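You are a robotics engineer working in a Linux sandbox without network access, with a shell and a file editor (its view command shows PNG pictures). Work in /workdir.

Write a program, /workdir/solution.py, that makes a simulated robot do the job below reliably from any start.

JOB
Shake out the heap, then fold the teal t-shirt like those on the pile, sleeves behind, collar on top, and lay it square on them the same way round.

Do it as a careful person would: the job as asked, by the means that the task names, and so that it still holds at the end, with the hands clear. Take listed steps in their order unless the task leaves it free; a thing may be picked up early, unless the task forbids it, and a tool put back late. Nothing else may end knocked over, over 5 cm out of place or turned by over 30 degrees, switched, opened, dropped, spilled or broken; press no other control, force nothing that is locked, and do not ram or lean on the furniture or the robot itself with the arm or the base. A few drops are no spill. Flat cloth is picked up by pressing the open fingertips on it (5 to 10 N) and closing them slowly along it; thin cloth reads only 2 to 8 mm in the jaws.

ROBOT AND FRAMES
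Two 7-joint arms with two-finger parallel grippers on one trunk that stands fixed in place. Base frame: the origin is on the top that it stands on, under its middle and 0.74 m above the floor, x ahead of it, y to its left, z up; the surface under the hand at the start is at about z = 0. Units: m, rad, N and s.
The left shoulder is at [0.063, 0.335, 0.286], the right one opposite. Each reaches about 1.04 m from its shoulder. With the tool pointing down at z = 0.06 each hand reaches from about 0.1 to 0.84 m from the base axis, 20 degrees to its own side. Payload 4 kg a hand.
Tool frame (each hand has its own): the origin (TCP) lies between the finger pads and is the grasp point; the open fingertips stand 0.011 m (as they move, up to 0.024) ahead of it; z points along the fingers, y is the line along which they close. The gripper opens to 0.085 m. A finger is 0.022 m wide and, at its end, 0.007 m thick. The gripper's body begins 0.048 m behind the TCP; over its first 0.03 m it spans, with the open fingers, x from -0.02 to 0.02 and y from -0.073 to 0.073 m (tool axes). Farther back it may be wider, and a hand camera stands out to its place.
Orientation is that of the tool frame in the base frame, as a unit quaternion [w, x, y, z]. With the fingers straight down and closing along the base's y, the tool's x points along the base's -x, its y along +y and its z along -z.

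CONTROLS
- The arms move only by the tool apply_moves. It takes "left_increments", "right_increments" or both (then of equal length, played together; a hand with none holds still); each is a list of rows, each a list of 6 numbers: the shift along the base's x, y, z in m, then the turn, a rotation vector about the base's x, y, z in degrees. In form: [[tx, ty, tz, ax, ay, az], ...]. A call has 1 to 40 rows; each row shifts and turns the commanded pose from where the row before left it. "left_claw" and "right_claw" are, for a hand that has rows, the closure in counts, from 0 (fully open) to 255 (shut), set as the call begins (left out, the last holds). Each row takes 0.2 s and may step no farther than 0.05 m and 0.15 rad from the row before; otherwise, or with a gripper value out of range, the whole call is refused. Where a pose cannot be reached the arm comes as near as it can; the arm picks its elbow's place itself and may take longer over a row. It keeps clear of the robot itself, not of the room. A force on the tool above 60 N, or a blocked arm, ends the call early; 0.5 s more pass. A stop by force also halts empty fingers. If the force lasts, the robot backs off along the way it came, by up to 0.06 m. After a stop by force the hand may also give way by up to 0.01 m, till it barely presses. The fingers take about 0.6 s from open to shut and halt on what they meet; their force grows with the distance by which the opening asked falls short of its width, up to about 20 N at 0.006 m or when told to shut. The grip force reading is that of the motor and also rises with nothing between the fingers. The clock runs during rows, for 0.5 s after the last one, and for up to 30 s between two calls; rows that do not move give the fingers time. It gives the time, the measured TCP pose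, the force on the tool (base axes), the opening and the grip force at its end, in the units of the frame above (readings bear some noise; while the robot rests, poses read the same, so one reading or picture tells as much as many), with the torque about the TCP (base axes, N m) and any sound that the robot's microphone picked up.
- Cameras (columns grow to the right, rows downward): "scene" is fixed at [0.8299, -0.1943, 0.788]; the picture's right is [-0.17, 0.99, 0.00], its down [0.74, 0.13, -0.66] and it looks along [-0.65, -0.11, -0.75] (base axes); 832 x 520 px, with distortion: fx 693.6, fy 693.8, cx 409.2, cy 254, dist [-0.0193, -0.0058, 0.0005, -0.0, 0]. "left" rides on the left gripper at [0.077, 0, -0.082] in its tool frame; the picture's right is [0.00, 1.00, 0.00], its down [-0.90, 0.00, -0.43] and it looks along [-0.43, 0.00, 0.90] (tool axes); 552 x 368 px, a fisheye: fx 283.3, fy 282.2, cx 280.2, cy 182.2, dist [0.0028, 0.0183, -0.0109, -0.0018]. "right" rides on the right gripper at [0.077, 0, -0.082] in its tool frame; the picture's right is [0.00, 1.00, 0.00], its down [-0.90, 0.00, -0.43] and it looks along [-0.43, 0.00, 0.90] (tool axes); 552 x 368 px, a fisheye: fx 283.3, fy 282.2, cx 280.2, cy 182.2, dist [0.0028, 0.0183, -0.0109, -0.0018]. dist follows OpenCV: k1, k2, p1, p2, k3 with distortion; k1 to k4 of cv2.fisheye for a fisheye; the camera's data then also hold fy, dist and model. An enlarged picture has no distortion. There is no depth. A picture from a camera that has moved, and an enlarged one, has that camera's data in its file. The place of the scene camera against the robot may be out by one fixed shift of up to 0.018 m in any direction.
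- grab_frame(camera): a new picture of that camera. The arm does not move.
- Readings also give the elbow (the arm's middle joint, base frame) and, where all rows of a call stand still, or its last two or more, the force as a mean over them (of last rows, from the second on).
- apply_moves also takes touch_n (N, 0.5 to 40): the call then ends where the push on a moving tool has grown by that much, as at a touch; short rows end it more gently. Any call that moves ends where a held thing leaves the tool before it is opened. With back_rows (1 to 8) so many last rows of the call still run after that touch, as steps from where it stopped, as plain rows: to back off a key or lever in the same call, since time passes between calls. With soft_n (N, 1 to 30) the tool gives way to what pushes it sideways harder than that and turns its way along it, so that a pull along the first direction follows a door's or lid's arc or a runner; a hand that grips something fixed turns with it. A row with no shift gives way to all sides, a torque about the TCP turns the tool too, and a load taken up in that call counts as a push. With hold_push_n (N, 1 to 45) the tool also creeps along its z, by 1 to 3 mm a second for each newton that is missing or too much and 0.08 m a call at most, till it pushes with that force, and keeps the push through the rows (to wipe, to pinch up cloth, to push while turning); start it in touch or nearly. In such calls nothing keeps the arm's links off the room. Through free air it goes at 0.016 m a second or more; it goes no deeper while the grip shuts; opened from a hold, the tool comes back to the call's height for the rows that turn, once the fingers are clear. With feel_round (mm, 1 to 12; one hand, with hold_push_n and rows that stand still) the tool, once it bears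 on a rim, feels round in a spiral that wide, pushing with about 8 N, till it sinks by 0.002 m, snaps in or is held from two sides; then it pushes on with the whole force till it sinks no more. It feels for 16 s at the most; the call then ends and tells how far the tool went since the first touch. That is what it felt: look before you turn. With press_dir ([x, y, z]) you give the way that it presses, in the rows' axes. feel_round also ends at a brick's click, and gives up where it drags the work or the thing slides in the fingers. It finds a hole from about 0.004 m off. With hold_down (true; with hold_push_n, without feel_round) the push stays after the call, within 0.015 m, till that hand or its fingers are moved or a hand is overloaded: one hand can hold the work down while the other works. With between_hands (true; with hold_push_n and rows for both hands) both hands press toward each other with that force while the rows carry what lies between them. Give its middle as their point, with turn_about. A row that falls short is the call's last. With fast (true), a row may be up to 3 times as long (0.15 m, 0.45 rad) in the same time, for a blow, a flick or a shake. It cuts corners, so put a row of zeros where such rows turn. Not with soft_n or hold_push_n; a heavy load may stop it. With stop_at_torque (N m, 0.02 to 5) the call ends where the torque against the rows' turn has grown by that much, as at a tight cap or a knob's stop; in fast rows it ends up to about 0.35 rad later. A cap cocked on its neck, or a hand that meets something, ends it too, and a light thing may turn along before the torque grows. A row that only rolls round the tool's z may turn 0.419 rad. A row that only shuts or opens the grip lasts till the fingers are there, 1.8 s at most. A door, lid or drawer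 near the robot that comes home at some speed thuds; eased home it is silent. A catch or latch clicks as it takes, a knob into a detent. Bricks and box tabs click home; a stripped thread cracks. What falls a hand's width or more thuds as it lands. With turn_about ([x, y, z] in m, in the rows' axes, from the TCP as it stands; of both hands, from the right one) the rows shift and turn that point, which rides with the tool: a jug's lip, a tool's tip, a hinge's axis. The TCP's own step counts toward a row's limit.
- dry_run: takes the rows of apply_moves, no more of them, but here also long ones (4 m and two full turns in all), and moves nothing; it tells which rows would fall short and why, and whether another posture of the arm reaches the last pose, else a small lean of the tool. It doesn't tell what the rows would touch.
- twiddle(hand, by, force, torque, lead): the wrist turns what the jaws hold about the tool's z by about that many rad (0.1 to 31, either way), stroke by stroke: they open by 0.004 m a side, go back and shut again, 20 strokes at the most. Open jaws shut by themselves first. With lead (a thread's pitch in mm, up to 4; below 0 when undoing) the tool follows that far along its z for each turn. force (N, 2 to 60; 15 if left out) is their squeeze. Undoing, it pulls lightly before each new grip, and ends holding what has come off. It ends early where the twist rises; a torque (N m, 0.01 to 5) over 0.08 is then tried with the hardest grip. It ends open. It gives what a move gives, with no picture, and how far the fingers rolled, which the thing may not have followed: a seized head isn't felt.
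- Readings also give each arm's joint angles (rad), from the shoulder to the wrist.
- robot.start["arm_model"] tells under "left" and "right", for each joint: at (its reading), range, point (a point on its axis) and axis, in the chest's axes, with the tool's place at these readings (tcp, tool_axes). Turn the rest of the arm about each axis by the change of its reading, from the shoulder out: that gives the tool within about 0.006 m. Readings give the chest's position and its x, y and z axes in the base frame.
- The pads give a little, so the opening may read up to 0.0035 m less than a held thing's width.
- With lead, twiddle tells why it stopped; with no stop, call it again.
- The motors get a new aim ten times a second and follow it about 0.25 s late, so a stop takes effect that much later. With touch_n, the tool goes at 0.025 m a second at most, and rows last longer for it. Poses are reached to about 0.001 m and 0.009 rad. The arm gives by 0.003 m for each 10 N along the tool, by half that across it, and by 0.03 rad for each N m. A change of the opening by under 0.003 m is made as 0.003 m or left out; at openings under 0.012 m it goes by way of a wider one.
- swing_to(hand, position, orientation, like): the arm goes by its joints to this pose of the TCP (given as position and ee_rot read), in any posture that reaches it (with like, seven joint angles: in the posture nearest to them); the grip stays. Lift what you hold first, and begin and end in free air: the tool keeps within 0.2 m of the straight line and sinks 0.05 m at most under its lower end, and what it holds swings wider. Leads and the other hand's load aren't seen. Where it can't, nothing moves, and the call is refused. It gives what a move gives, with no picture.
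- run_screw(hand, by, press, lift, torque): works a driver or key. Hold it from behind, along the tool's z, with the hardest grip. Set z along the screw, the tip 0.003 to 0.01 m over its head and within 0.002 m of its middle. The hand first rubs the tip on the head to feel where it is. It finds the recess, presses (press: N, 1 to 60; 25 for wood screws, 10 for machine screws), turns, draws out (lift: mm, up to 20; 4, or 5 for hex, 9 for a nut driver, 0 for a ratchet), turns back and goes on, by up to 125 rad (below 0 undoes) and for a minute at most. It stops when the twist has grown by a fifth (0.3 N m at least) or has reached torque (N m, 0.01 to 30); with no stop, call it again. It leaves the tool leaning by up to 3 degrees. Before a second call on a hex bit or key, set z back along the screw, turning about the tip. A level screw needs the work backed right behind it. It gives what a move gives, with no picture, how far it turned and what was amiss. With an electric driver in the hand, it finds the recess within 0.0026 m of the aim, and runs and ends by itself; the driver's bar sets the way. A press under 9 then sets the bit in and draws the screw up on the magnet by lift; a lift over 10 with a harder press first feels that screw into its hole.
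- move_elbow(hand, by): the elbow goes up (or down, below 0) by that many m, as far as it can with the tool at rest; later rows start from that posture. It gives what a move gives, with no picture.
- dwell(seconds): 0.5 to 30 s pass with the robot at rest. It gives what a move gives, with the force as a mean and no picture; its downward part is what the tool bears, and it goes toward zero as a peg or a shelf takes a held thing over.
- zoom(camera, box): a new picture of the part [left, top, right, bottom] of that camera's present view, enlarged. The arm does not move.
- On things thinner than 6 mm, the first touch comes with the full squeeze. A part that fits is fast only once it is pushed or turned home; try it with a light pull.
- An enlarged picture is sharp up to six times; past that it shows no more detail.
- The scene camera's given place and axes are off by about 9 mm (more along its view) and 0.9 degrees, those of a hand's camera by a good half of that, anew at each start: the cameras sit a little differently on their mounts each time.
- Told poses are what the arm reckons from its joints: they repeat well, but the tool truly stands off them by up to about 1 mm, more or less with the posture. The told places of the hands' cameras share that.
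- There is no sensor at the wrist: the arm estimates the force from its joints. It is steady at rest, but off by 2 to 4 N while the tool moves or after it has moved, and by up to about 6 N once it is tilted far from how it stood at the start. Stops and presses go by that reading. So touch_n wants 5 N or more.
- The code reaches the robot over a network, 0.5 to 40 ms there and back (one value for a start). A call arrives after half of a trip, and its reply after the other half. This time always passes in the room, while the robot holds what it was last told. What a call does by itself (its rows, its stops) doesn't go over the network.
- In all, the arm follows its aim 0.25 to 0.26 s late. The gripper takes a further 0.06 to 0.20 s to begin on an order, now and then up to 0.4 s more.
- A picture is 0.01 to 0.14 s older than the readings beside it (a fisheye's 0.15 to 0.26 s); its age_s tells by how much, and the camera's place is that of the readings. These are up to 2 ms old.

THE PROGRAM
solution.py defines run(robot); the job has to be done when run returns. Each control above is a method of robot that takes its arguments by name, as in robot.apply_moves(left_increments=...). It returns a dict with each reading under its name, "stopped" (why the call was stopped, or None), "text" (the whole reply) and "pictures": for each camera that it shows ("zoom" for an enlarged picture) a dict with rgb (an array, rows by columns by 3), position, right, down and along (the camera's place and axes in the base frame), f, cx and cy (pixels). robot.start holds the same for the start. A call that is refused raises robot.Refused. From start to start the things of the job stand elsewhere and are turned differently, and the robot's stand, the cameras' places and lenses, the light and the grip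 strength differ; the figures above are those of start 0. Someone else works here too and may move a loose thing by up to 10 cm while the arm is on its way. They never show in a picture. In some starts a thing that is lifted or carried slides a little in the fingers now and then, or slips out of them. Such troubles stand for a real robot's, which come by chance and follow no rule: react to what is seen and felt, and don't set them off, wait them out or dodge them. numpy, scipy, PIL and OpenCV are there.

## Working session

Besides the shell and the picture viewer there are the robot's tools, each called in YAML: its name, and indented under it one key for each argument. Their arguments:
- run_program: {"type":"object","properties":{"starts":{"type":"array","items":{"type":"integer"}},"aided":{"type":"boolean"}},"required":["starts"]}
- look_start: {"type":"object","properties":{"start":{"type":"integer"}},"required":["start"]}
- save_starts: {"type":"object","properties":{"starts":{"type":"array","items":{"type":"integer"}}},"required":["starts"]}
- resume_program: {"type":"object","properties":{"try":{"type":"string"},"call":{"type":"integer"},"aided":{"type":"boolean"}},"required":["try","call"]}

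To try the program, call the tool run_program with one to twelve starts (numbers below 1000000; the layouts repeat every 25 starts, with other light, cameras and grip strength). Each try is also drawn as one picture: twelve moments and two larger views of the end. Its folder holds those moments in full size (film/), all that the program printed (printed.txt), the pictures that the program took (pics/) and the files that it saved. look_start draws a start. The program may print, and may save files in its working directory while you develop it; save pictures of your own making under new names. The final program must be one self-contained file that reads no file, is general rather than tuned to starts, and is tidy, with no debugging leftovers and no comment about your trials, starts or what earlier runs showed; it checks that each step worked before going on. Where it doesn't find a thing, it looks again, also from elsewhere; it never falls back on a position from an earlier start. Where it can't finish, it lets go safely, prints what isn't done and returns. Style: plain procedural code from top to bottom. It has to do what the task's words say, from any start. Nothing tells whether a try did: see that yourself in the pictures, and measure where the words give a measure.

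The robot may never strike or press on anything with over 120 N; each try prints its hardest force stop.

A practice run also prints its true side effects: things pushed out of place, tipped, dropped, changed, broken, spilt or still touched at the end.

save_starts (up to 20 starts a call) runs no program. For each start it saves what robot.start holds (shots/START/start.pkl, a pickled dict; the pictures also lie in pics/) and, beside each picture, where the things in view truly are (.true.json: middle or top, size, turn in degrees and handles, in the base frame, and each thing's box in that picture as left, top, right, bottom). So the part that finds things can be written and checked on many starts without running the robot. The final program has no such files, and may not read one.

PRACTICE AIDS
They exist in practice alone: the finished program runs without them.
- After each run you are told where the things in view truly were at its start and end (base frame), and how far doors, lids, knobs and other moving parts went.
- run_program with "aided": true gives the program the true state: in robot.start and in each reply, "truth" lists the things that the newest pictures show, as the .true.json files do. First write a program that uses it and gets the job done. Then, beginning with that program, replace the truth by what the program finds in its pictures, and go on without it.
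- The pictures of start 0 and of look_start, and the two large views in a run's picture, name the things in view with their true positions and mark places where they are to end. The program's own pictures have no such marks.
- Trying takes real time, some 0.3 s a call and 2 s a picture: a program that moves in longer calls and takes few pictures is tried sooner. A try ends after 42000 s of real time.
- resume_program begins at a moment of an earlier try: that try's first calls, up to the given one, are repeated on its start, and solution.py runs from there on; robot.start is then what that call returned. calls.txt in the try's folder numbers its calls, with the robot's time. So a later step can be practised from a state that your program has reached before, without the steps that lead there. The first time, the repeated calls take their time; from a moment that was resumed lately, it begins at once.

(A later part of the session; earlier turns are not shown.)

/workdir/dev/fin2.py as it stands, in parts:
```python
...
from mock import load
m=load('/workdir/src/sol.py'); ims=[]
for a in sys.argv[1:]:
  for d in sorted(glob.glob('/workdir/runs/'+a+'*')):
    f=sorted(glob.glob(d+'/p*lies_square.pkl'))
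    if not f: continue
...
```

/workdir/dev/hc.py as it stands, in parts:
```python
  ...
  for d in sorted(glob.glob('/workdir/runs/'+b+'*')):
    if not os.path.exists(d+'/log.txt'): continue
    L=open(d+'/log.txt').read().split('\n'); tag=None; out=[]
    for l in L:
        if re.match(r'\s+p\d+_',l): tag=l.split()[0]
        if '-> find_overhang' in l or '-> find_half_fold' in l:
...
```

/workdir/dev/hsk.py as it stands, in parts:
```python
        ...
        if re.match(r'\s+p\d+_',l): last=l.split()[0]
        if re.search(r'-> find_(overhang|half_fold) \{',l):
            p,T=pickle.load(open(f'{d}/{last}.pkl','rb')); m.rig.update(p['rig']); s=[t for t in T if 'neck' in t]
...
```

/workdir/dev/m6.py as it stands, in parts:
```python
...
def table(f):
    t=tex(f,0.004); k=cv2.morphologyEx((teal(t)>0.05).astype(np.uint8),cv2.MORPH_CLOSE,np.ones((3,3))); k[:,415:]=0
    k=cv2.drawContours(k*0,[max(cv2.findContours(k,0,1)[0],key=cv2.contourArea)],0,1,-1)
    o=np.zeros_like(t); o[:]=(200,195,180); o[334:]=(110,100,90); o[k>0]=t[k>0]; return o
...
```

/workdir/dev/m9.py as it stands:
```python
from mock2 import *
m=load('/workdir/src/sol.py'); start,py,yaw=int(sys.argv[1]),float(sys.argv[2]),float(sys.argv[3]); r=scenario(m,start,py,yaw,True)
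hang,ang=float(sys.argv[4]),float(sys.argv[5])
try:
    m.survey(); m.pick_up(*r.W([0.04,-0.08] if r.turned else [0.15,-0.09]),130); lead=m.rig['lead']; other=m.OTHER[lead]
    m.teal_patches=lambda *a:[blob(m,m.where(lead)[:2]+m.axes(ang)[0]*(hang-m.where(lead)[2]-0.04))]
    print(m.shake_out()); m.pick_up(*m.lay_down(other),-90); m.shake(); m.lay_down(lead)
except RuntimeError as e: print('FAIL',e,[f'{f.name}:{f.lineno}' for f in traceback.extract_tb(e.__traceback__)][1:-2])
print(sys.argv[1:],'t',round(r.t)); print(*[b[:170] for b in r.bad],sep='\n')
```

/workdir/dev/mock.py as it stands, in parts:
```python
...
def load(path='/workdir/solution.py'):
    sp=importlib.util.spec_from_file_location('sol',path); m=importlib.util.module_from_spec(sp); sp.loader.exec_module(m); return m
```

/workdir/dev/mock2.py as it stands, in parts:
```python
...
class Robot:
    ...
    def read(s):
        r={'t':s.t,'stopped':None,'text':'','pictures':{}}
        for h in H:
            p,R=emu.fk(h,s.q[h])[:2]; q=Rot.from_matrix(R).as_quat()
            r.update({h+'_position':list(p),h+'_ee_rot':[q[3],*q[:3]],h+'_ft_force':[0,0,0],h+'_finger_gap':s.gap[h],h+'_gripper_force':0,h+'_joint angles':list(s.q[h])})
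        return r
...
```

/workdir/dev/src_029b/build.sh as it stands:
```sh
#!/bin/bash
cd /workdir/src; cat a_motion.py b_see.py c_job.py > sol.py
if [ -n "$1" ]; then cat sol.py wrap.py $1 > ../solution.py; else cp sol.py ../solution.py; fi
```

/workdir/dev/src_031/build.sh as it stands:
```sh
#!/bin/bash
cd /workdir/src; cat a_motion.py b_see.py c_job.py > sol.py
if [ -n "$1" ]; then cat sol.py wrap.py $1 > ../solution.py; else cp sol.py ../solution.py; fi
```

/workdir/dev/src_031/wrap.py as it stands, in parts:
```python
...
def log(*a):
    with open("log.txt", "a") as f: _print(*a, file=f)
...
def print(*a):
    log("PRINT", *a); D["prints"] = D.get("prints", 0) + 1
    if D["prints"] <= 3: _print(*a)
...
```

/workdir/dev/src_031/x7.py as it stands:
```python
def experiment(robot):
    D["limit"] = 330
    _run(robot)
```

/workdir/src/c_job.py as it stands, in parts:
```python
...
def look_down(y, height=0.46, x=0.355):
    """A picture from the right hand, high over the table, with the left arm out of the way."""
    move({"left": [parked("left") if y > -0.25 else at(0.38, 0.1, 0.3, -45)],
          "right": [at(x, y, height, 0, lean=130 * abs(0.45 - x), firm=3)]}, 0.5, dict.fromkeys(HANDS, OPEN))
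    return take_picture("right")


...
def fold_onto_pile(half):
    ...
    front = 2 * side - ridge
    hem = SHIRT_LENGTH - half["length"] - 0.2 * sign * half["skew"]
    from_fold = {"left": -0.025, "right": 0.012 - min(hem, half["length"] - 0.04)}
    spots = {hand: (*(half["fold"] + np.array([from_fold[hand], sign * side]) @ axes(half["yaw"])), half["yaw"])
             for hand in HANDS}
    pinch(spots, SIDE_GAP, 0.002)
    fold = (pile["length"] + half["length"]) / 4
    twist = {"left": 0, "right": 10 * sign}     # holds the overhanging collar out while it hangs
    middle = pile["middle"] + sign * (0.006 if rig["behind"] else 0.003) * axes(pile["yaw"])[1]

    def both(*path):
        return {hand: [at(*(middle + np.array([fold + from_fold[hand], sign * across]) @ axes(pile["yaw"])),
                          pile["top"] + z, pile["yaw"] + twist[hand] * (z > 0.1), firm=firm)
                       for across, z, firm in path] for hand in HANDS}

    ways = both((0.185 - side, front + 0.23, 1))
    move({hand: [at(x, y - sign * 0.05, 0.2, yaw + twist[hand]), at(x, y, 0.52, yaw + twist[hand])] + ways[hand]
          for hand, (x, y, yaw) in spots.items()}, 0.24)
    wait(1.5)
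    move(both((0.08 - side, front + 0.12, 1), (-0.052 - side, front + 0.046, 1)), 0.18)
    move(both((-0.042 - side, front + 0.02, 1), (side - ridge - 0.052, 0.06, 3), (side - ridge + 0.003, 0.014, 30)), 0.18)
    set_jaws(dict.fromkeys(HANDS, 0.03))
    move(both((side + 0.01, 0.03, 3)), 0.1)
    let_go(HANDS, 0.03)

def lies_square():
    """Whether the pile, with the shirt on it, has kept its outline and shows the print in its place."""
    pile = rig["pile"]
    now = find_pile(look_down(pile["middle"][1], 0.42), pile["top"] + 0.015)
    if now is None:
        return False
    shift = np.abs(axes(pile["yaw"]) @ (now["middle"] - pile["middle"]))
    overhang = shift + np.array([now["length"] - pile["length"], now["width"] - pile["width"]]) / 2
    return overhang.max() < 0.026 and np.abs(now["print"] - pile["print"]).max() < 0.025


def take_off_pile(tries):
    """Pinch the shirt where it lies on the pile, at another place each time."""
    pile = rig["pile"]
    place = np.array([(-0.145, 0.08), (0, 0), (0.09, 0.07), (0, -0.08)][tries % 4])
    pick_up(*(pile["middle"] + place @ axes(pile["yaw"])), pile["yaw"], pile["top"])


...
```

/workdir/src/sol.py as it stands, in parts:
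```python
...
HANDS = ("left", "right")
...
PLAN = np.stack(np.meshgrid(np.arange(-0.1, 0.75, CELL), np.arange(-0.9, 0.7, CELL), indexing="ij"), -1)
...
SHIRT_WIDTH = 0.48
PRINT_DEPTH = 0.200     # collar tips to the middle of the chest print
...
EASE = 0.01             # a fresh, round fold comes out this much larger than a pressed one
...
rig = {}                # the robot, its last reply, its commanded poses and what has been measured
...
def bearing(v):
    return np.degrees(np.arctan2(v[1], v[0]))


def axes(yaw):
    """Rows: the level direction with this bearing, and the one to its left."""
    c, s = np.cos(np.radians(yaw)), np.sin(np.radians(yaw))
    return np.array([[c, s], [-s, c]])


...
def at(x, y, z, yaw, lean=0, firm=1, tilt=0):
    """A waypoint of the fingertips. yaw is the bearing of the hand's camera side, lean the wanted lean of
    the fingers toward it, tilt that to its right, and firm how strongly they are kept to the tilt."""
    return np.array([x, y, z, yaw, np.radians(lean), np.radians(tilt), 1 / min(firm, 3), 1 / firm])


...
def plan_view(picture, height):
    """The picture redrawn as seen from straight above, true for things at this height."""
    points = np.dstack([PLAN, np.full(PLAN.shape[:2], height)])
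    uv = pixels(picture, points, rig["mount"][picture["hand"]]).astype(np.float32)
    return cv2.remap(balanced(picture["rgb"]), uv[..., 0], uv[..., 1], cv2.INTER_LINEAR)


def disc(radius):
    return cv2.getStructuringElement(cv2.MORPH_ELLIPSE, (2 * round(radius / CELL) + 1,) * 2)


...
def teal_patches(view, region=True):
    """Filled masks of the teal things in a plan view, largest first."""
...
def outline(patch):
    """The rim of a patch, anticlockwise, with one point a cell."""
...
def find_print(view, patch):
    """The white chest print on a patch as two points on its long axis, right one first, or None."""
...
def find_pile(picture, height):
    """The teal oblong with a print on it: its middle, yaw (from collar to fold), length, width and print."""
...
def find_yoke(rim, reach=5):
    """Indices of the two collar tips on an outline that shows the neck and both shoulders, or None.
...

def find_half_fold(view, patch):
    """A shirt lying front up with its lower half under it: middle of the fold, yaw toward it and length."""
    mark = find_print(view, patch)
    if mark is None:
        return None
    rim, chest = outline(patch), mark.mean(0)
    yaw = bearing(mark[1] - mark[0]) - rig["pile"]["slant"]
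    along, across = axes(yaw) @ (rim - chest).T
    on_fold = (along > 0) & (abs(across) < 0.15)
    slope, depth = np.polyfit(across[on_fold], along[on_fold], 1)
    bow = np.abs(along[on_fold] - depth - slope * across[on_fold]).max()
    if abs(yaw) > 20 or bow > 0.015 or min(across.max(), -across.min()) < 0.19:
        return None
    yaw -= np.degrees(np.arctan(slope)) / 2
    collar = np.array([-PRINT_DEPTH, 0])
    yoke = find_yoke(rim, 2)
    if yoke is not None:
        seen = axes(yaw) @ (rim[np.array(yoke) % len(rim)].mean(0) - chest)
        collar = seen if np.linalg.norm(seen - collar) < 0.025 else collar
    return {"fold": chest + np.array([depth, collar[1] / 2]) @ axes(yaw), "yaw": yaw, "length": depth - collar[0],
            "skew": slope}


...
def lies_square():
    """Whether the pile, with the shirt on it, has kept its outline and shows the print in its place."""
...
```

View /workdir/pics/m.png

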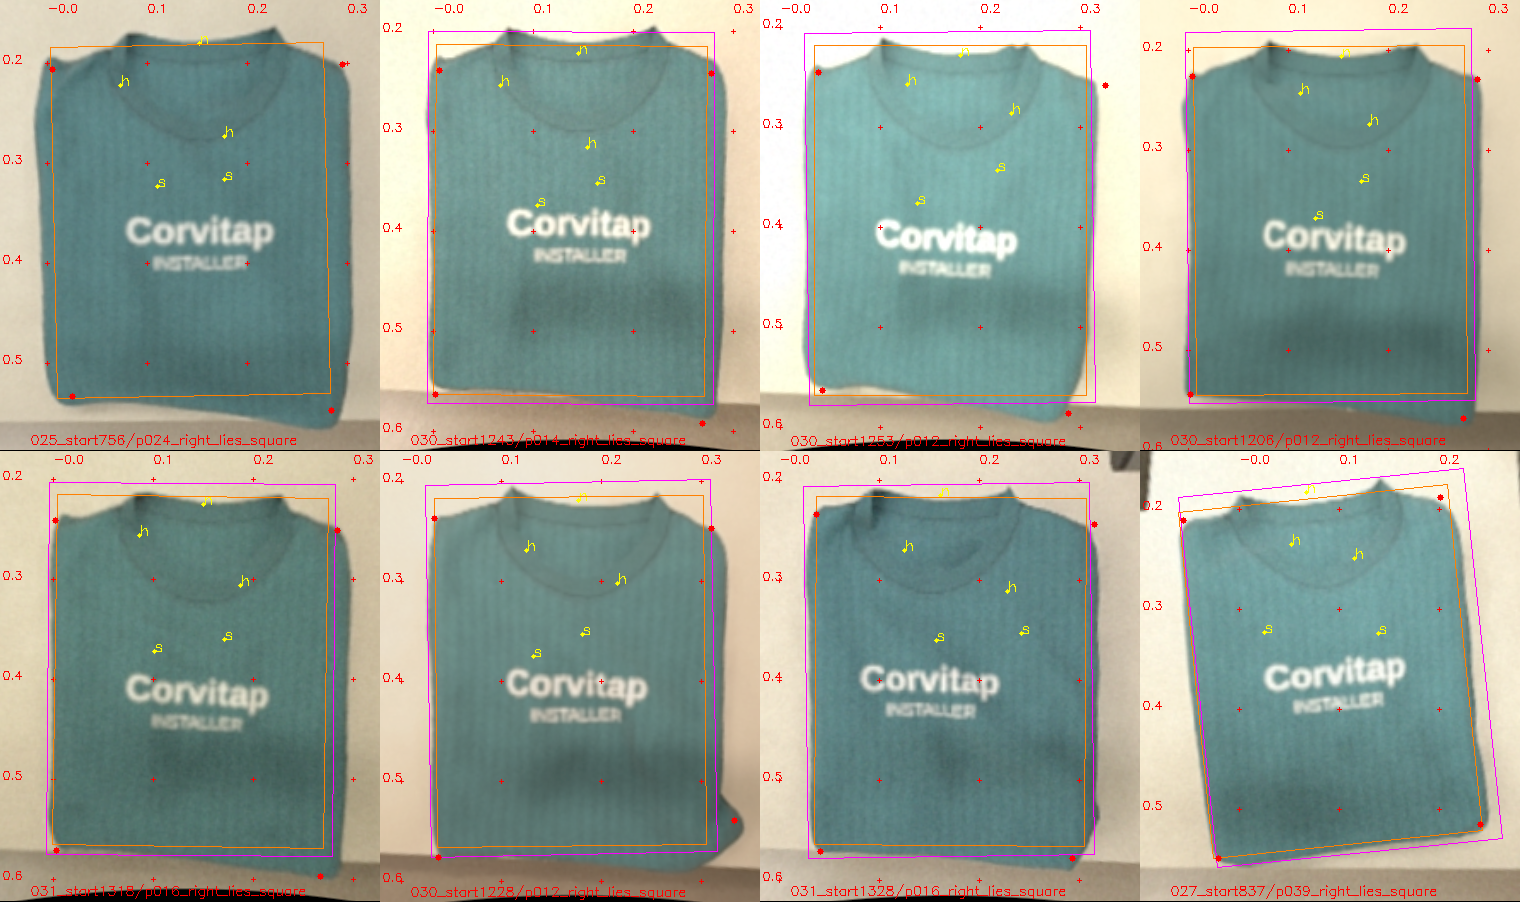

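```bash
cd /workdir/dev; cat > skew.py <<'EOF'
"""far side minus held side, mm along the pile: half fold (fold depth in print frame) and final (fold corners, collar corners)"""
import sys,glob,pickle,re,numpy as np
from mock import load
m=load('/workdir/src/sol.py'); np.set_printoptions(precision=0,suppress=True,linewidth=200)
for b in sys.argv[1:]:
  R={}
  for d in sorted(glob.glob('/workdir/runs/'+b+'*')):
    f=sorted(glob.glob(d+'/p*lies_square.pkl'))
    if not f: continue
    last=half=None
    for l in open(d+'/log.txt'):
        if re.match(r'\s+p\d+_',l): last=l.split()[0]
        if last and last in f[-1]: break
        if re.search(r'-> find_(overhang|half_fold) \{',l): half=last; H=eval(l[l.index('{'):])
    p,T=pickle.load(open(f'{d}/{half}.pkl','rb')); m.rig.update(p['rig']); s=[t for t in T if 'neck' in t]; pile=m.rig['pile']; B=m.rig['behind']; sg=1 if B else -1
    if not s: continue
    v=m.plan_view(p,pile['top']+0.005 if B else 0.008); mk=m.find_print(v,m.teal_patches(v)[0]); yaw=m.bearing(mk[1]-mk[0])-pile['slant']
    c=(np.array(s[0]['corners'])[:,:2]-mk.mean(0))@m.axes(yaw).T*1000; fo=c[c[:,0]>60]; fo=fo[np.argsort(sg*fo[:,1])]
    p,T=pickle.load(open(f[-1],'rb')); m.rig.update(p['rig']); pile=m.rig['pile']; s=[t for t in T if 'neck' in t][0]
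    c=(np.array(s['corners'])[:,:2]-pile['middle'])@m.axes(pile['yaw']).T*1000; F=c[c[:,0]>0]; F=F[np.argsort(sg*F[:,1])]; C=c[c[:,0]<0]; C=C[np.argsort(sg*C[:,1])]
    now=m.find_pile(p,pile['top']+0.015)
    if not now: continue
    rim=(m.outline(m.teal_patches(m.plan_view(p,pile['top']+0.015))[0])-pile['middle'])@m.axes(pile['yaw']).T*1000; L,W=500*pile['length'],500*pile['width']
    row=np.r_[fo[0,0],fo[-1,0],10*sg*(yaw-pile['yaw']*B),F[0,0]-L,F[-1,0]-L,C[0,0]+L,C[-1,0]+L,-10*sg*(now['slant']+now['yaw']-pile['slant']-pile['yaw']),-sg*F[0,1]-W,sg*F[-1,1]-W,-sg*C[0,1]-W,sg*C[-1,1]-W,rim[:,0].max()-L,-rim[:,0].min()-L,(-sg*rim[:,1]).max()-W,(sg*rim[:,1]).max()-W]
    R.setdefault(B,[]).append(row); fmt='half %3d %3d yaw %3d | fold held %3d far %3d | collar %3d %3d turn %3d | side F %3d %3d C %3d %3d | rim fold %2d col %2d held %2d far %2d'
    print(d[-4:],'NB'[int(B)],fmt%tuple(row))
  for B in R: print(b,'NB'[int(B)],'mean',fmt%tuple(np.mean(R[B],0)))
EOF
python skew.py 025 026 027 030 031
```

```text
t751 N half 128 143 yaw  33 | fold held  -7 far -22 | collar  12  13 turn  -8 | side F  -8   0 C  -5  -2 | rim fold  1 col 12 held  5 far 16
t752 B half 119 125 yaw   1 | fold held  -9 far  -2 | collar  23  19 turn -28 | side F -17  -9 C   0  19 | rim fold  6 col 12 held 12 far 20
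t753 B half 140 140 yaw  -3 | fold held   1 far -12 | collar  34  13 turn -30 | side F -12  17 C   2  20 | rim fold  3 col 18 held  9 far 27
t754 N half 148 148 yaw  18 | fold held  -5 far  -3 | collar  26  12 turn -15 | side F  -5  -3 C   6   9 | rim fold  3 col 15 held  9 far 12
t756 B half 141 173 yaw  28 | fold held  -1 far  16 | collar  21  21 turn  -6 | side F -15   1 C  -1  18 | rim fold 27 col 11 held 15 far 20
t759 N half 112 147 yaw  43 | fold held -19 far -12 | collar  16  12 turn -19 | side F  -6  -8 C  -1  -2 | rim fold -1 col 13 held  7 far 11
t768 B half 113 131 yaw  20 | fold held  -8 far  -3 | collar   6  15 turn   3 | side F  -2   6 C  -6  11 | rim fold  6 col 14 held 10 far 15
t777 B half 136 134 yaw -11 | fold held  -1 far   3 | collar  24  14 turn  11 | side F -14   4 C   1  13 | rim fold 13 col 12 held 10 far 21
t781 B half 166 160 yaw  18 | fold held   2 far   5 | collar  13  15 turn   7 | side F  -5  -4 C  -9  19 | rim fold 15 col 22 held  9 far 24
t793 B half 129 129 yaw  23 | fold held   1 far   3 | collar  25  29 turn  14 | side F -14 -14 C   1   6 | rim fold 10 col  0 held 11 far 15
025 N mean half 129 146 yaw  31 | fold held -10 far -12 | collar  18  12 turn -14 | side F  -6  -4 C   0   1 | rim fold  0 col 14 held  7 far 13
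025 B mean half 135 142 yaw  11 | fold held  -2 far   1 | collar  21  18 turn  -4 | side F -11   0 C  -1  15 | rim fold 11 col 13 held 11 far 20
t800 N half  86 140 yaw  62 | fold held -23 far -18 | collar  -8  10 turn -14 | side F  -5   0 C -11  -5 | rim fold  0 col 13 held  8 far 15
t801 N half 115 108 yaw  12 | fold held  -7 far -11 | collar  -1   3 turn   3 | side F  -6  -7 C -24   4 | rim fold  1 col  5 held  6 far 11
t804 N half 144 155 yaw  15 | fold held  -5 far  -1 | collar  31  14 turn -16 | side F  -3   1 C   5  -5 | rim fold  7 col 16 held  7 far 10
t805 N half 151 137 yaw -15 | fold held  -8 far  -6 | collar  20  19 turn   7 | side F   2   0 C   2  -2 | rim fold  7 col  9 held  5 far 12
t807 N half 137 154 yaw  14 | fold held  -3 far -18 | collar  31  19 turn -13 | side F -11 -15 C   4  -2 | rim fold  1 col 12 held  9 far 12
t808 N half 136 127 yaw  15 | fold held -14 far -15 | collar  25  11 turn -28 | side F  -2   9 C   7  -3 | rim fold -3 col  3 held 11 far 19
t809 N half 121 151 yaw  32 | fold held  -7 far  -1 | collar  16  30 turn  -8 | side F  -9   0 C  -1   5 | rim fold  9 col  8 held  9 far 13
t810 N half 158 149 yaw -17 | fold held  -6 far  -7 | collar  28   7 turn -10 | side F   0  -5 C  10  -6 | rim fold  1 col 15 held 10 far  6
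t811 N half 164 154 yaw -13 | fold held   0 far  -7 | collar  26  12 turn -20 | side F  -2  -9 C   5   2 | rim fold  0 col 20 held  7 far 10
t812 N half 106 144 yaw  62 | fold held -15 far  -9 | collar   0  18 turn -10 | side F  -8   0 C -21   1 | rim fold  0 col  1 held  5 far 13
t813 N half 131 141 yaw  21 | fold held -19 far  -6 | collar  27  20 turn   2 | side F  -2   2 C  -1   0 | rim fold  3 col 10 held  5 far 16
t814 N half 145 145 yaw  11 | fold held  -1 far  -3 | collar  36  29 turn -16 | side F   0  -8 C  11  -1 | rim fold  3 col  5 held 14 far 10
026 N mean half 133 142 yaw  16 | fold held  -9 far  -8 | collar  19  16 turn -10 | side F  -4  -2 C  -1   0 | rim fold  2 col 10 held  8 far 12
t825 N half 153 154 yaw  16 | fold held   2 far  -5 | collar  15   6 turn -13 | side F -11   4 C  -2   8 | rim fold  6 col 19 held  8 far 13
t826 N half 137 141 yaw  -1 | fold held -10 far -15 | collar   4   3 turn  14 | side F  -6  -4 C   2   8 | rim fold  0 col 18 held  6 far 16
t829 N half 150 139 yaw -14 | fold held  -9 far -14 | collar  18   0 turn  10 | side F  -2  -3 C   3  -3 | rim fold -1 col 17 held  8 far 11
t830 N half 146 116 yaw -16 | fold held  -4 far  -1 | collar  22   8 turn   8 | side F   0  -2 C   0  -1 | rim fold  5 col  9 held  7 far 10
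t832 N half 172 138 yaw -19 | fold held   5 far  -2 | collar   4  22 turn  25 | side F  -9   0 C -11   2 | rim fold  6 col 13 held  9 far 10
t833 N half 120 122 yaw   5 | fold held  -6 far -21 | collar  14   5 turn -16 | side F  -8   3 C   7   7 | rim fold -2 col 16 held 11 far 15
t834 N half 157 142 yaw -19 | fold held  -2 far -34 | collar  17  -3 turn -20 | side F -11   2 C   4   0 | rim fold  0 col 22 held 11 far 12
t835 N half 149 107 yaw -30 | fold held  -2 far -21 | collar  21   6 turn  -9 | side F  -6   5 C   0  -1 | rim fold  1 col 14 held  6 far 12
t836 N half 130 148 yaw  32 | fold held  -3 far -21 | collar   5   4 turn -29 | side F -12  10 C   2   4 | rim fold -1 col 17 held  8 far 15
t837 N half 168 135 yaw -39 | fold held  -6 far   1 | collar  12   9 turn  10 | side F  -1  -4 C  -7  -4 | rim fold 10 col 15 held  8 far  9
t838 N half 148 125 yaw -26 | fold held  -5 far  -6 | collar  24   7 turn  16 | side F   2  -6 C   0  -7 | rim fold  4 col 14 held  7 far  6
t839 N half 152 114 yaw -34 | fold held   0 far -15 | collar  30   8 turn   9 | side F  -6  -3 C   8  -8 | rim fold  0 col 10 held  9 far  6
027 N mean half 149 132 yaw -12 | fold held  -3 far -13 | collar  16   6 turn   0 | side F  -6   0 C   0   0 | rim fold  2 col 15 held  8 far 11
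1202 B half 143 148 yaw   8 | fold held   6 far  19 | collar  27  19 turn -11 | side F  -2  -2 C   0   6 | rim fold 21 col  6 held 12 far  9
1206 B half 128 150 yaw  22 | fold held  -1 far  24 | collar  29  34 turn  17 | side F   5  -3 C   1  12 | rim fold 32 col -3 held 13 far 11
1218 B half 125 153 yaw  26 | fold held  -4 far  24 | collar  15  20 turn  20 | side F   2  -6 C   3   3 | rim fold 29 col  6 held  9 far 10
1228 B half 148 168 yaw  20 | fold held  10 far -23 | collar  20  32 turn   0 | side F  -1  27 C   0   7 | rim fold 22 col  7 held 11 far 27
1231 B half 125 159 yaw  40 | fold held  12 far  15 | collar  30  27 turn -11 | side F  -4 -19 C   3   2 | rim fold 29 col -1 held 11 far  9
1243 B half 128 158 yaw  27 | fold held   0 far  26 | collar  25  26 turn  -4 | side F  -1  -2 C  -3   4 | rim fold 32 col  2 held 10 far 15
1252 B half 137 168 yaw  37 | fold held  11 far -18 | collar  19  19 turn   3 | side F  -8  -3 C   8   6 | rim fold 14 col  8 held 14 far 12
1253 B half 131 150 yaw  18 | fold held  -4 far  18 | collar  27  40 turn  21 | side F  -8 -17 C  -4  19 | rim fold 33 col -2 held  5 far 16
1268 B half 126 138 yaw  22 | fold held   3 far  11 | collar  28  32 turn   8 | side F   2  -2 C   7   8 | rim fold 23 col -6 held 16 far 12
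030 B mean half 132 155 yaw  24 | fold held   3 far  10 | collar  24  28 turn   4 | side F  -1  -3 C   1   7 | rim fold 26 col  2 held 11 far 14
1306 B half 149 123 yaw  -5 | fold held  -1 far  10 | collar  30  32 turn -14 | side F   7   0 C  -1  11 | rim fold 22 col  3 held 12 far 14
1318 B half 141 145 yaw  14 | fold held   6 far  28 | collar  25  31 turn  26 | side F  -4  -1 C   1   9 | rim fold 33 col -1 held 10 far 16
1328 B half 133 151 yaw -23 | fold held   6 far  12 | collar  18  26 turn  13 | side F  -6 -11 C   0   8 | rim fold 24 col  5 held  6 far 16
1393 B half 137 137 yaw   5 | fold held   7 far  10 | collar  19  13 turn -39 | side F  -6 -15 C   1  13 | rim fold 13 col 17 held 14 far 12
031 B mean half 140 139 yaw  -2 | fold held   4 far  15 | collar  23  26 turn  -3 | side F  -2  -7 C   0  10 | rim fold 23 col  6 held 11 far 15
```

```bash
cd /workdir/src; python - <<'EOF'
b=open('b_see.py').read()
old=b[b.index("def find_half_fold"):]
new='''def find_chest(view, patch):
    """Middle and yaw of the print on a shirt that lies front up, along x and with its collar laid out, or None."""
    mark = find_print(view, patch)
    if mark is None:
        return None
    yaw = bearing(mark[1] - mark[0]) - rig["pile"]["slant"]
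    along, across = axes(yaw) @ (outline(patch) - mark.mean(0)).T
    if abs(yaw) > 20 or along[abs(across) < 0.1].min() > 0.035 - PRINT_DEPTH:
        return None
    return mark.mean(0), yaw


def find_half_fold(view, patch):
    """A shirt lying front up with its lower half under it: middle of the fold, yaw toward it and length."""
    found = find_chest(view, patch)
    if found is None:
        return None
    rim, (chest, yaw) = outline(patch), found
    along, across = axes(yaw) @ (rim - chest).T
    on_fold = (along > 0) & (abs(across) < 0.15)
    slope, depth = np.polyfit(across[on_fold], along[on_fold], 1)
    bow = np.abs(along[on_fold] - depth - slope * across[on_fold]).max()
    if bow > 0.015 or min(across.max(), -across.min()) < 0.19:
        return None
    yaw -= np.degrees(np.arctan(slope)) / 2
    collar = np.array([-PRINT_DEPTH, 0])
    yoke = find_yoke(rim, 2)
    if yoke is not None:
        seen = axes(yaw) @ (rim[np.array(yoke) % len(rim)].mean(0) - chest)
        collar = seen if np.linalg.norm(seen - collar) < 0.025 else collar
    return {"fold": chest + np.array([depth, collar[1] / 2]) @ axes(yaw), "yaw": yaw, "length": depth - collar[0],
            "skew": slope}


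def find_overhang(picture):
    """The same for a half-folded shirt lying across the pile, from its print and the side that is on the table."""
    pile = rig["pile"]
    view = plan_view(picture, pile["top"])
    whole, beside = teal_patches(view), teal_patches(plan_view(picture, 0.004), PLAN[..., 1] < pile["near"] - 0.03)
    found = find_chest(view, whole[0]) if whole and beside else None
    if found is None:
        return None
    chest, yaw = found
    along, across = axes(yaw) @ (outline(beside[0]) - chest).T
    on_fold, on_side = along > along.max() - 0.02, (abs(along - along.max() + 0.06) < 0.03) & (across < -0.17)
    if not on_side.any():
        return None
    depth, middle = np.median(along[on_fold]), np.median(across[on_side]) + SHIRT_WIDTH / 2
    return {"fold": chest + np.array([depth, middle]) @ axes(yaw), "yaw": yaw, "skew": 0,
            "length": depth + PRINT_DEPTH + EASE / 2}


def creasing(view, patch, chest):
    """Contrast of the sharpest crease on a folded shirt, leaving out its collar and print."""
    along, across = np.moveaxis((PLAN - chest) @ axes(rig["pile"]["yaw"]).T, -1, 0)
    plain = (cv2.erode(patch, disc(0.016)) > 0) & (along > -0.08) & ((abs(along) > 0.05) | (abs(across) > 0.095))
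    light = np.log(view[..., 1:].mean(-1) + 1)
    contrast = np.abs(cv2.GaussianBlur(light, (0, 0), 1.5) - cv2.GaussianBlur(light, (0, 0), 3))
    return np.percentile(contrast[plain], 99)
'''
b=b.replace(old,new); open('b_see.py','w').write(b)
c=open('c_job.py').read()
old=c[c.index("def lies_square"):c.index("def take_off_pile")]
new='''def lies_square():
    """Whether the pile, with the shirt on it, shows the print in its place, has kept its outline and is smooth."""
    pile = rig["pile"]
    view = plan_view(look_down(pile["middle"][1], 0.42), pile["top"] + 0.015)
    patches = teal_patches(view)
    mark = find_print(view, patches[0]) if patches else None
    if mark is None or np.abs(mark - pile["print"]).max() > 0.025:
        return False
    extent = np.abs((outline(patches[0]) - pile["middle"]) @ axes(pile["yaw"]).T).max(0)
    overhang = extent - np.array([pile["length"], pile["width"]]) / 2
    return all(overhang < (0.031, 0.026)) and creasing(view, patches[0], mark.mean(0)) < 0.055


'''
c=c.replace(old,new)
old=c[c.index('    middle = pile["middle"] + sign * (0.006'):c.index("    ways = both((0.185")]
new='''    drift, settling = (0.01, (0.002, 0.006)) if rig["behind"] else (0, (0, -0.003))     # of hanging and of laid cloth
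    middle = pile["middle"] - settling @ axes(pile["yaw"])

    def over_pile(hand, across, z, firm):
        hangs = z > 0.1
        place = middle + np.array([fold + from_fold[hand] - drift * hangs, sign * across]) @ axes(pile["yaw"])
        return at(*place, pile["top"] + z, pile["yaw"] + twist[hand] * hangs, firm=firm)

    def both(*path):
        return {hand: [over_pile(hand, *point) for point in path] for hand in HANDS}

'''
c=c.replace(old,new); open('c_job.py','w').write(c)
EOF
./build.sh x7.py; cd ../dev; python names.py; cat > ls2.py <<'EOF'
import sys,glob,pickle,re,numpy as np,cv2
from mock import load
m=load('/workdir/src/sol.py'); np.set_printoptions(precision=0,suppress=True); C=[]
for d in sorted(sum([glob.glob('/workdir/runs/'+a+'*') for a in sys.argv[1:]],[])):
  for f in sorted(glob.glob(d+'/p*lies_square.pkl')):
    p,T=pickle.load(open(f,'rb')); m.rig.update(p['rig']); m.look_down=lambda *a:p; ok=m.lies_square(); pile=m.rig['pile']
    v=m.plan_view(p,pile['top']+0.015); P=m.teal_patches(v)[0]; mk=m.find_print(v,P)
    if mk is None: print(d[-13:],'no print'); continue
    c=m.creasing(v,P,mk.mean(0)); C.append(c)
    if not ok: print(d[-13:],ok,'crease %.3f'%c,1000*(np.abs((m.outline(P)-pile['middle'])@m.axes(pile['yaw']).T).max(0)-np.array([pile['length'],pile['width']])/2),'print %.0f'%(1000*np.abs(mk-pile['print']).max()))
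print(np.sort(C)*1000)
EOF
python ls2.py 025 026 027 028 029 030 031; python hc.py 027 028 031 | tr '|' '\n' | awk '{printf "%s %s; ", $1, $NF}'; echo; python mock2.py 0 0.1 2 q | tail -8 | cut -c1-200; python mock2.py 2 0.155 0 q | tail -8 | cut -c1-200
```

```text
unused: ['snap']
/025_start753 False crease 0.020 [19. 28.] print 8
/025_start793 False crease 0.056 [10. 15.] print 15
028_start1003 False crease 0.020 [31. 14.] print 14
030_start1206 False crease 0.019 [32. 13.] print 13
030_start1228 False crease 0.023 [22. 28.] print 2
030_start1243 False crease 0.023 [33. 16.] print 7
030_start1252 False crease 0.065 [15. 14.] print 2
030_start1253 False crease 0.019 [34. 17.] print 16
031_start1318 False crease 0.024 [33. 17.] print 14
[17. 17. 18. 18. 18. 18. 19. 19. 19. 19. 19. 19. 19. 19. 19. 19. 19. 20. 20. 20. 20. 20. 20. 20. 20. 20. 20. 20. 20. 21. 21. 21. 21. 21. 21. 21. 21. 22. 22. 22. 23. 23. 23. 23. 23. 23. 23. 24. 24.
 24. 25. 26. 27. 28. 30. 31. 56. 65.]
027_825 363; 027_826 357; 027_829 364; 027_830 345; 027_832 369; 027_833 342; 027_834 368; 027_835 356; 027_836 357; 027_837 366; 027_838 353; 027_839 346;   ; 028_1000 346; 028_1001 362; 028_1002 354; 028_1003 350; 028_1004 371; 028_1005 367; 028_1006 340; 028_1008 365; 028_1009 360; 028_1010 368;   ; 031_1302 None; 031_1306 355; 031_1318 351; 031_1327 None; 031_1328 368; 031_1331 None; 031_1368 None; 031_1393 351;   ; Traceback (most recent call last):
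  File "/workdir/dev/mock2.py", line 79, in <module>
    m.fold_onto_pile(dict(fold=np.array([0.52,0.06 if r.turned else -0.4]),yaw=0,length=.357,skew=0)); m.lies_square(); m.stand_clear()
                                                                                                       ~~~~~~~~~~~~~^^
  File "/workdir/src/sol.py", line 982, in lies_square
    mark = find_print(view, patches[0]) if patches else None
           ~~~~~~~~~~^^^^^^^^^^^^^^^^^^
  File "/workdir/src/sol.py", line 480, in find_print
    red = view[..., 0]
          ~~~~^^^^^^^^
TypeError: string indices must be integers, not 'tuple'
Traceback (most recent call last):
  File "/workdir/dev/mock2.py", line 79, in <module>
    m.fold_onto_pile(dict(fold=np.array([0.52,0.06 if r.turned else -0.4]),yaw=0,length=.357,skew=0)); m.lies_square(); m.stand_clear()
                                                                                                       ~~~~~~~~~~~~~^^
  File "/workdir/src/sol.py", line 982, in lies_square
    mark = find_print(view, patches[0]) if patches else None
           ~~~~~~~~~~^^^^^^^^^^^^^^^^^^
  File "/workdir/src/sol.py", line 480, in find_print
    red = view[..., 0]
          ~~~~^^^^^^^^
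TypeError: string indices must be integers, not 'tuple'
```

```bash
cd /workdir/dev; sed -i 's/m.lies_square(); m.stand_clear()/m.look_down(m.rig["pile"]["middle"][1],0.42); m.stand_clear()/' mock2.py; python mock2.py 0 0.1 2 q | tail -8 | cut -c1-200; python mock2.py 2 0.155 0 q | tail -8 | cut -c1-200; for h in 0.8 0.87 0.7 0.6 0.45; do python m9.py 2 0.13 0 $h -45 | cut -c1-200;  python m9.py 2 0.17 0 $h -20 | cut -c1-200; done; python m9.py 0 0.07 0 0.8 -90; python m9.py 0 0.07 0 0.5 -90
```

```text
0 0.1 2.0 t 126

2 0.155 0.0 t 151
 44 t= 88.8 shake_out    r17 gap 0.18 wall 0.12 lamp 0.25 mast 0.117 0.046 lim j3 -0.34 j6 0.07 [0.75 -0.75 0.54] 11 [0.7 -0.1 -3.4 1.  0.1 1.9 0. ] [0.51 -0.07 0.54] 26 [-0.5 -0.6 -2.1 0.4 -1.  1.9 0
 45 t= 93.7 shake_out    r22 gap 0.34 wall 0.12 lamp 0.46 mast 0.055 0.067 lim j3 -0.34 j4 0.08 [0.23 -0.55 0.1 ] 8 [0.4 0.9 -1.5 2.4 0.9 1.  0.5] [0.04 -0.06 0.04] 12 [0.6 -0.6 -2.3 2.4 -0.8 0.6 1.8]
True
['2', '0.13', '0', '0.8', '-45'] t 145
 44 t= 88.5 shake_out    r17 gap 0.17 wall 0.12 lamp 0.25 mast 0.089 0.045 lim j3 -0.38 j6 0.07 [0.75 -0.77 0.54] 11 [0.8 -0.1 -3.4 1.  0.1 1.9 -0.1] [0.51 -0.1  0.54] 25
 45 t= 93.4 shake_out    r22 gap 0.32 wall 0.12 lamp 0.46 mast 0.054 0.058 lim j3 -0.37 j4 0.08 [0.23 -0.55 0.1 ] 8 [0.4 0.9 -1.6 2.4 0.9 1.  0.5] [0.04 -0.06 0.04] 12 [0
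 48 t=101.5 lay_down     r29 gap 0.34 wall 0.10 lamp 0.49 mast 0.088 0.240 lim j3 -0.60 j4 0.32 [0.5 -0.37 0.29] 10 [-0.3 0. -3.  2.  0.1 1. -0.6] [0.2 0.19 0.32] 0 [0.8 
True
['2', '0.17', '0', '0.8', '-20'] t 145
 44 t= 88.7 shake_out    r17 gap 0.18 wall 0.12 lamp 0.25 mast 0.111 0.053 lim j3 -0.30 j6 0.10 [0.75 -0.73 0.54] 11 [0.7 -0.1 -3.4 1.1 0.1 1.9 0.1] [0.51 -0.06 0.54] 27 
 45 t= 93.4 shake_out    r21 gap 0.34 wall 0.12 lamp 0.46 mast 0.053 0.074 lim j3 -0.30 j4 0.08 [0.23 -0.55 0.1 ] 8 [0.4 0.9 -1.5 2.4 0.9 1.  0.5] [0.04 -0.05 0.04] 11 [0
 48 t=101.5 lay_down     r29 gap 0.34 wall 0.11 lamp 0.48 mast 0.088 0.242 lim j3 -0.63 j4 0.33 [0.5 -0.37 0.29] 10 [-0.3 0. -3.  2.  0.1 1. -0.6] [0.2 0.19 0.32] 0 [0.7 
True
['2', '0.13', '0', '0.87', '-45'] t 154
 50 t=110.7 lay_down     r29 gap 0.34 wall 0.10 lamp 0.49 mast 0.088 0.240 lim j6 -0.91 j4 0.32 [0.5 -0.37 0.29] 10 [-0.1 -1.5 -0.3 2. -0.8 2.6 1.5] [0.2 0.19 0.32] 0 [0.
 51 t=116.1 untwist      swing d0.11 off0.06 gap 0.44 wall 0.12 lamp 0.54 mast 0.093 0.242 lim j6 -0.53 j6 0.39 [0.5 -0.37 0.29] 10 [1.1 -0.3 -1.3 2. -0.3 1.1 -0.1] [0.2 
True
['2', '0.17', '0', '0.87', '-20'] t 145
 44 t= 88.1 shake_out    r16 gap 0.20 wall 0.12 lamp 0.25 mast 0.150 0.054 lim j3 -0.31 j6 0.10 [0.75 -0.73 0.54] 11 [0.7 -0.1 -3.4 1.  0.1 1.9 0. ] [0.51 -0.06 0.54] 27 
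 45 t= 93.0 shake_out    r22 gap 0.34 wall 0.12 lamp 0.46 mast 0.055 0.074 lim j3 -0.30 j4 0.08 [0.23 -0.55 0.1 ] 8 [0.4 0.9 -1.5 2.4 0.9 1.  0.5] [0.04 -0.05 0.04] 11 [0
 48 t=101.1 lay_down     r29 gap 0.34 wall 0.11 lamp 0.48 mast 0.088 0.242 lim j3 -0.63 j4 0.32 [0.5 -0.37 0.29] 10 [-0.3 0. -3.  2.  0.1 1. -0.6] [0.2 0.19 0.32] 0 [0.7 
True
['2', '0.13', '0', '0.7', '-45'] t 150
 45 t= 93.2 shake_out    r16 gap 0.15 wall 0.12 lamp 0.32 mast 0.088 0.046 lim j3 -0.27 j6 0.07 [0.72 -0.68 0.54] 11 [0.6 0. -3.3 1.1 0.  1.8 0.2] [0.51 -0.1  0.54] 25 [-
 46 t= 97.9 shake_out    r21 gap 0.32 wall 0.12 lamp 0.46 mast 0.055 0.058 lim j3 -0.26 j4 0.08 [0.23 -0.55 0.1 ] 8 [0.4 0.8 -1.5 2.4 0.9 0.9 0.6] [0.04 -0.06 0.04] 12 [0
 49 t=106.0 lay_down     r29 gap 0.34 wall 0.09 lamp 0.49 mast 0.088 0.240 lim j3 -0.74 j4 0.32 [0.5 -0.37 0.29] 10 [-0.4 0. -3.1 2.  0.1 1. -0.6] [0.2 0.19 0.32] 0 [0.8 
 50 t=112.1 untwist      swing d0.05 off0.06 gap 0.49 wall 0.12 lamp 0.54 mast 0.149 0.242 lim j3 -0.09 j6 0.37 [0.5 -0.37 0.29] 10 [1.1 -0.3 -1.3 2. -0.3 1.1 -0.1] [0.2 
True
['2', '0.17', '0', '0.7', '-20'] t 150
 45 t= 93.2 shake_out    r15 gap 0.15 wall 0.12 lamp 0.32 mast 0.110 0.055 lim j3 -0.19 j6 0.08 [0.72 -0.63 0.54] 11 [0.5 0. -3.2 1.1 0.1 1.8 0.4] [0.51 -0.06 0.54] 27 [-
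 46 t= 97.9 shake_out    r21 gap 0.34 wall 0.12 lamp 0.46 mast 0.054 0.075 lim j3 -0.17 j4 0.08 [0.23 -0.55 0.1 ] 8 [0.4 0.7 -1.4 2.4 0.8 0.9 0.6] [0.04 -0.05 0.04] 11 [0
 49 t=106.0 lay_down     r29 gap 0.34 wall 0.10 lamp 0.48 mast 0.088 0.242 lim j3 -0.77 j4 0.33 [0.5 -0.37 0.29] 10 [-0.5 0. -3.2 2.  0.1 1. -0.6] [0.2 0.19 0.32] 0 [0.7 
 50 t=112.1 untwist      swing d0.05 off0.06 gap 0.48 wall 0.12 lamp 0.54 mast 0.148 0.242 lim j3 -0.11 j6 0.41 [0.5 -0.37 0.29] 10 [1.1 -0.3 -1.3 2. -0.3 1.1 -0.1] [0.2 
False
['2', '0.13', '0', '0.6', '-45'] t 147

False
['2', '0.17', '0', '0.6', '-20'] t 146
 48 t=104.3 lay_down     r33 gap 0.21 wall 0.12 lamp 0.50 mast 0.125 0.217 lim j3 -0.09 j6 0.41 [0.5 -0.37 0.29] 10 [0.2 0. -2.5 2.  0.1 1. -0.6] [0.2 0.19 0.32] 0 [0.7 -
False
['2', '0.13', '0', '0.45', '-45'] t 151

False
['2', '0.17', '0', '0.45', '-20'] t 151
 49 t=108.6 lay_down     r33 gap 0.21 wall 0.12 lamp 0.50 mast 0.124 0.218 lim j3 -0.10 j6 0.42 [0.5 -0.37 0.29] 10 [0.2 0. -2.5 2.  0.1 1. -0.6] [0.2 0.19 0.32] 0 [0.7 -
True
['0', '0.07', '0', '0.8', '-90'] t 112

False
['0', '0.07', '0', '0.5', '-90'] t 103
```

```bash
cd /workdir/src; ./build.sh x7.py; cd ../dev; python names.py; cp ../src/sol.py sol_032.py
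```

```text
unused: ['snap']
```

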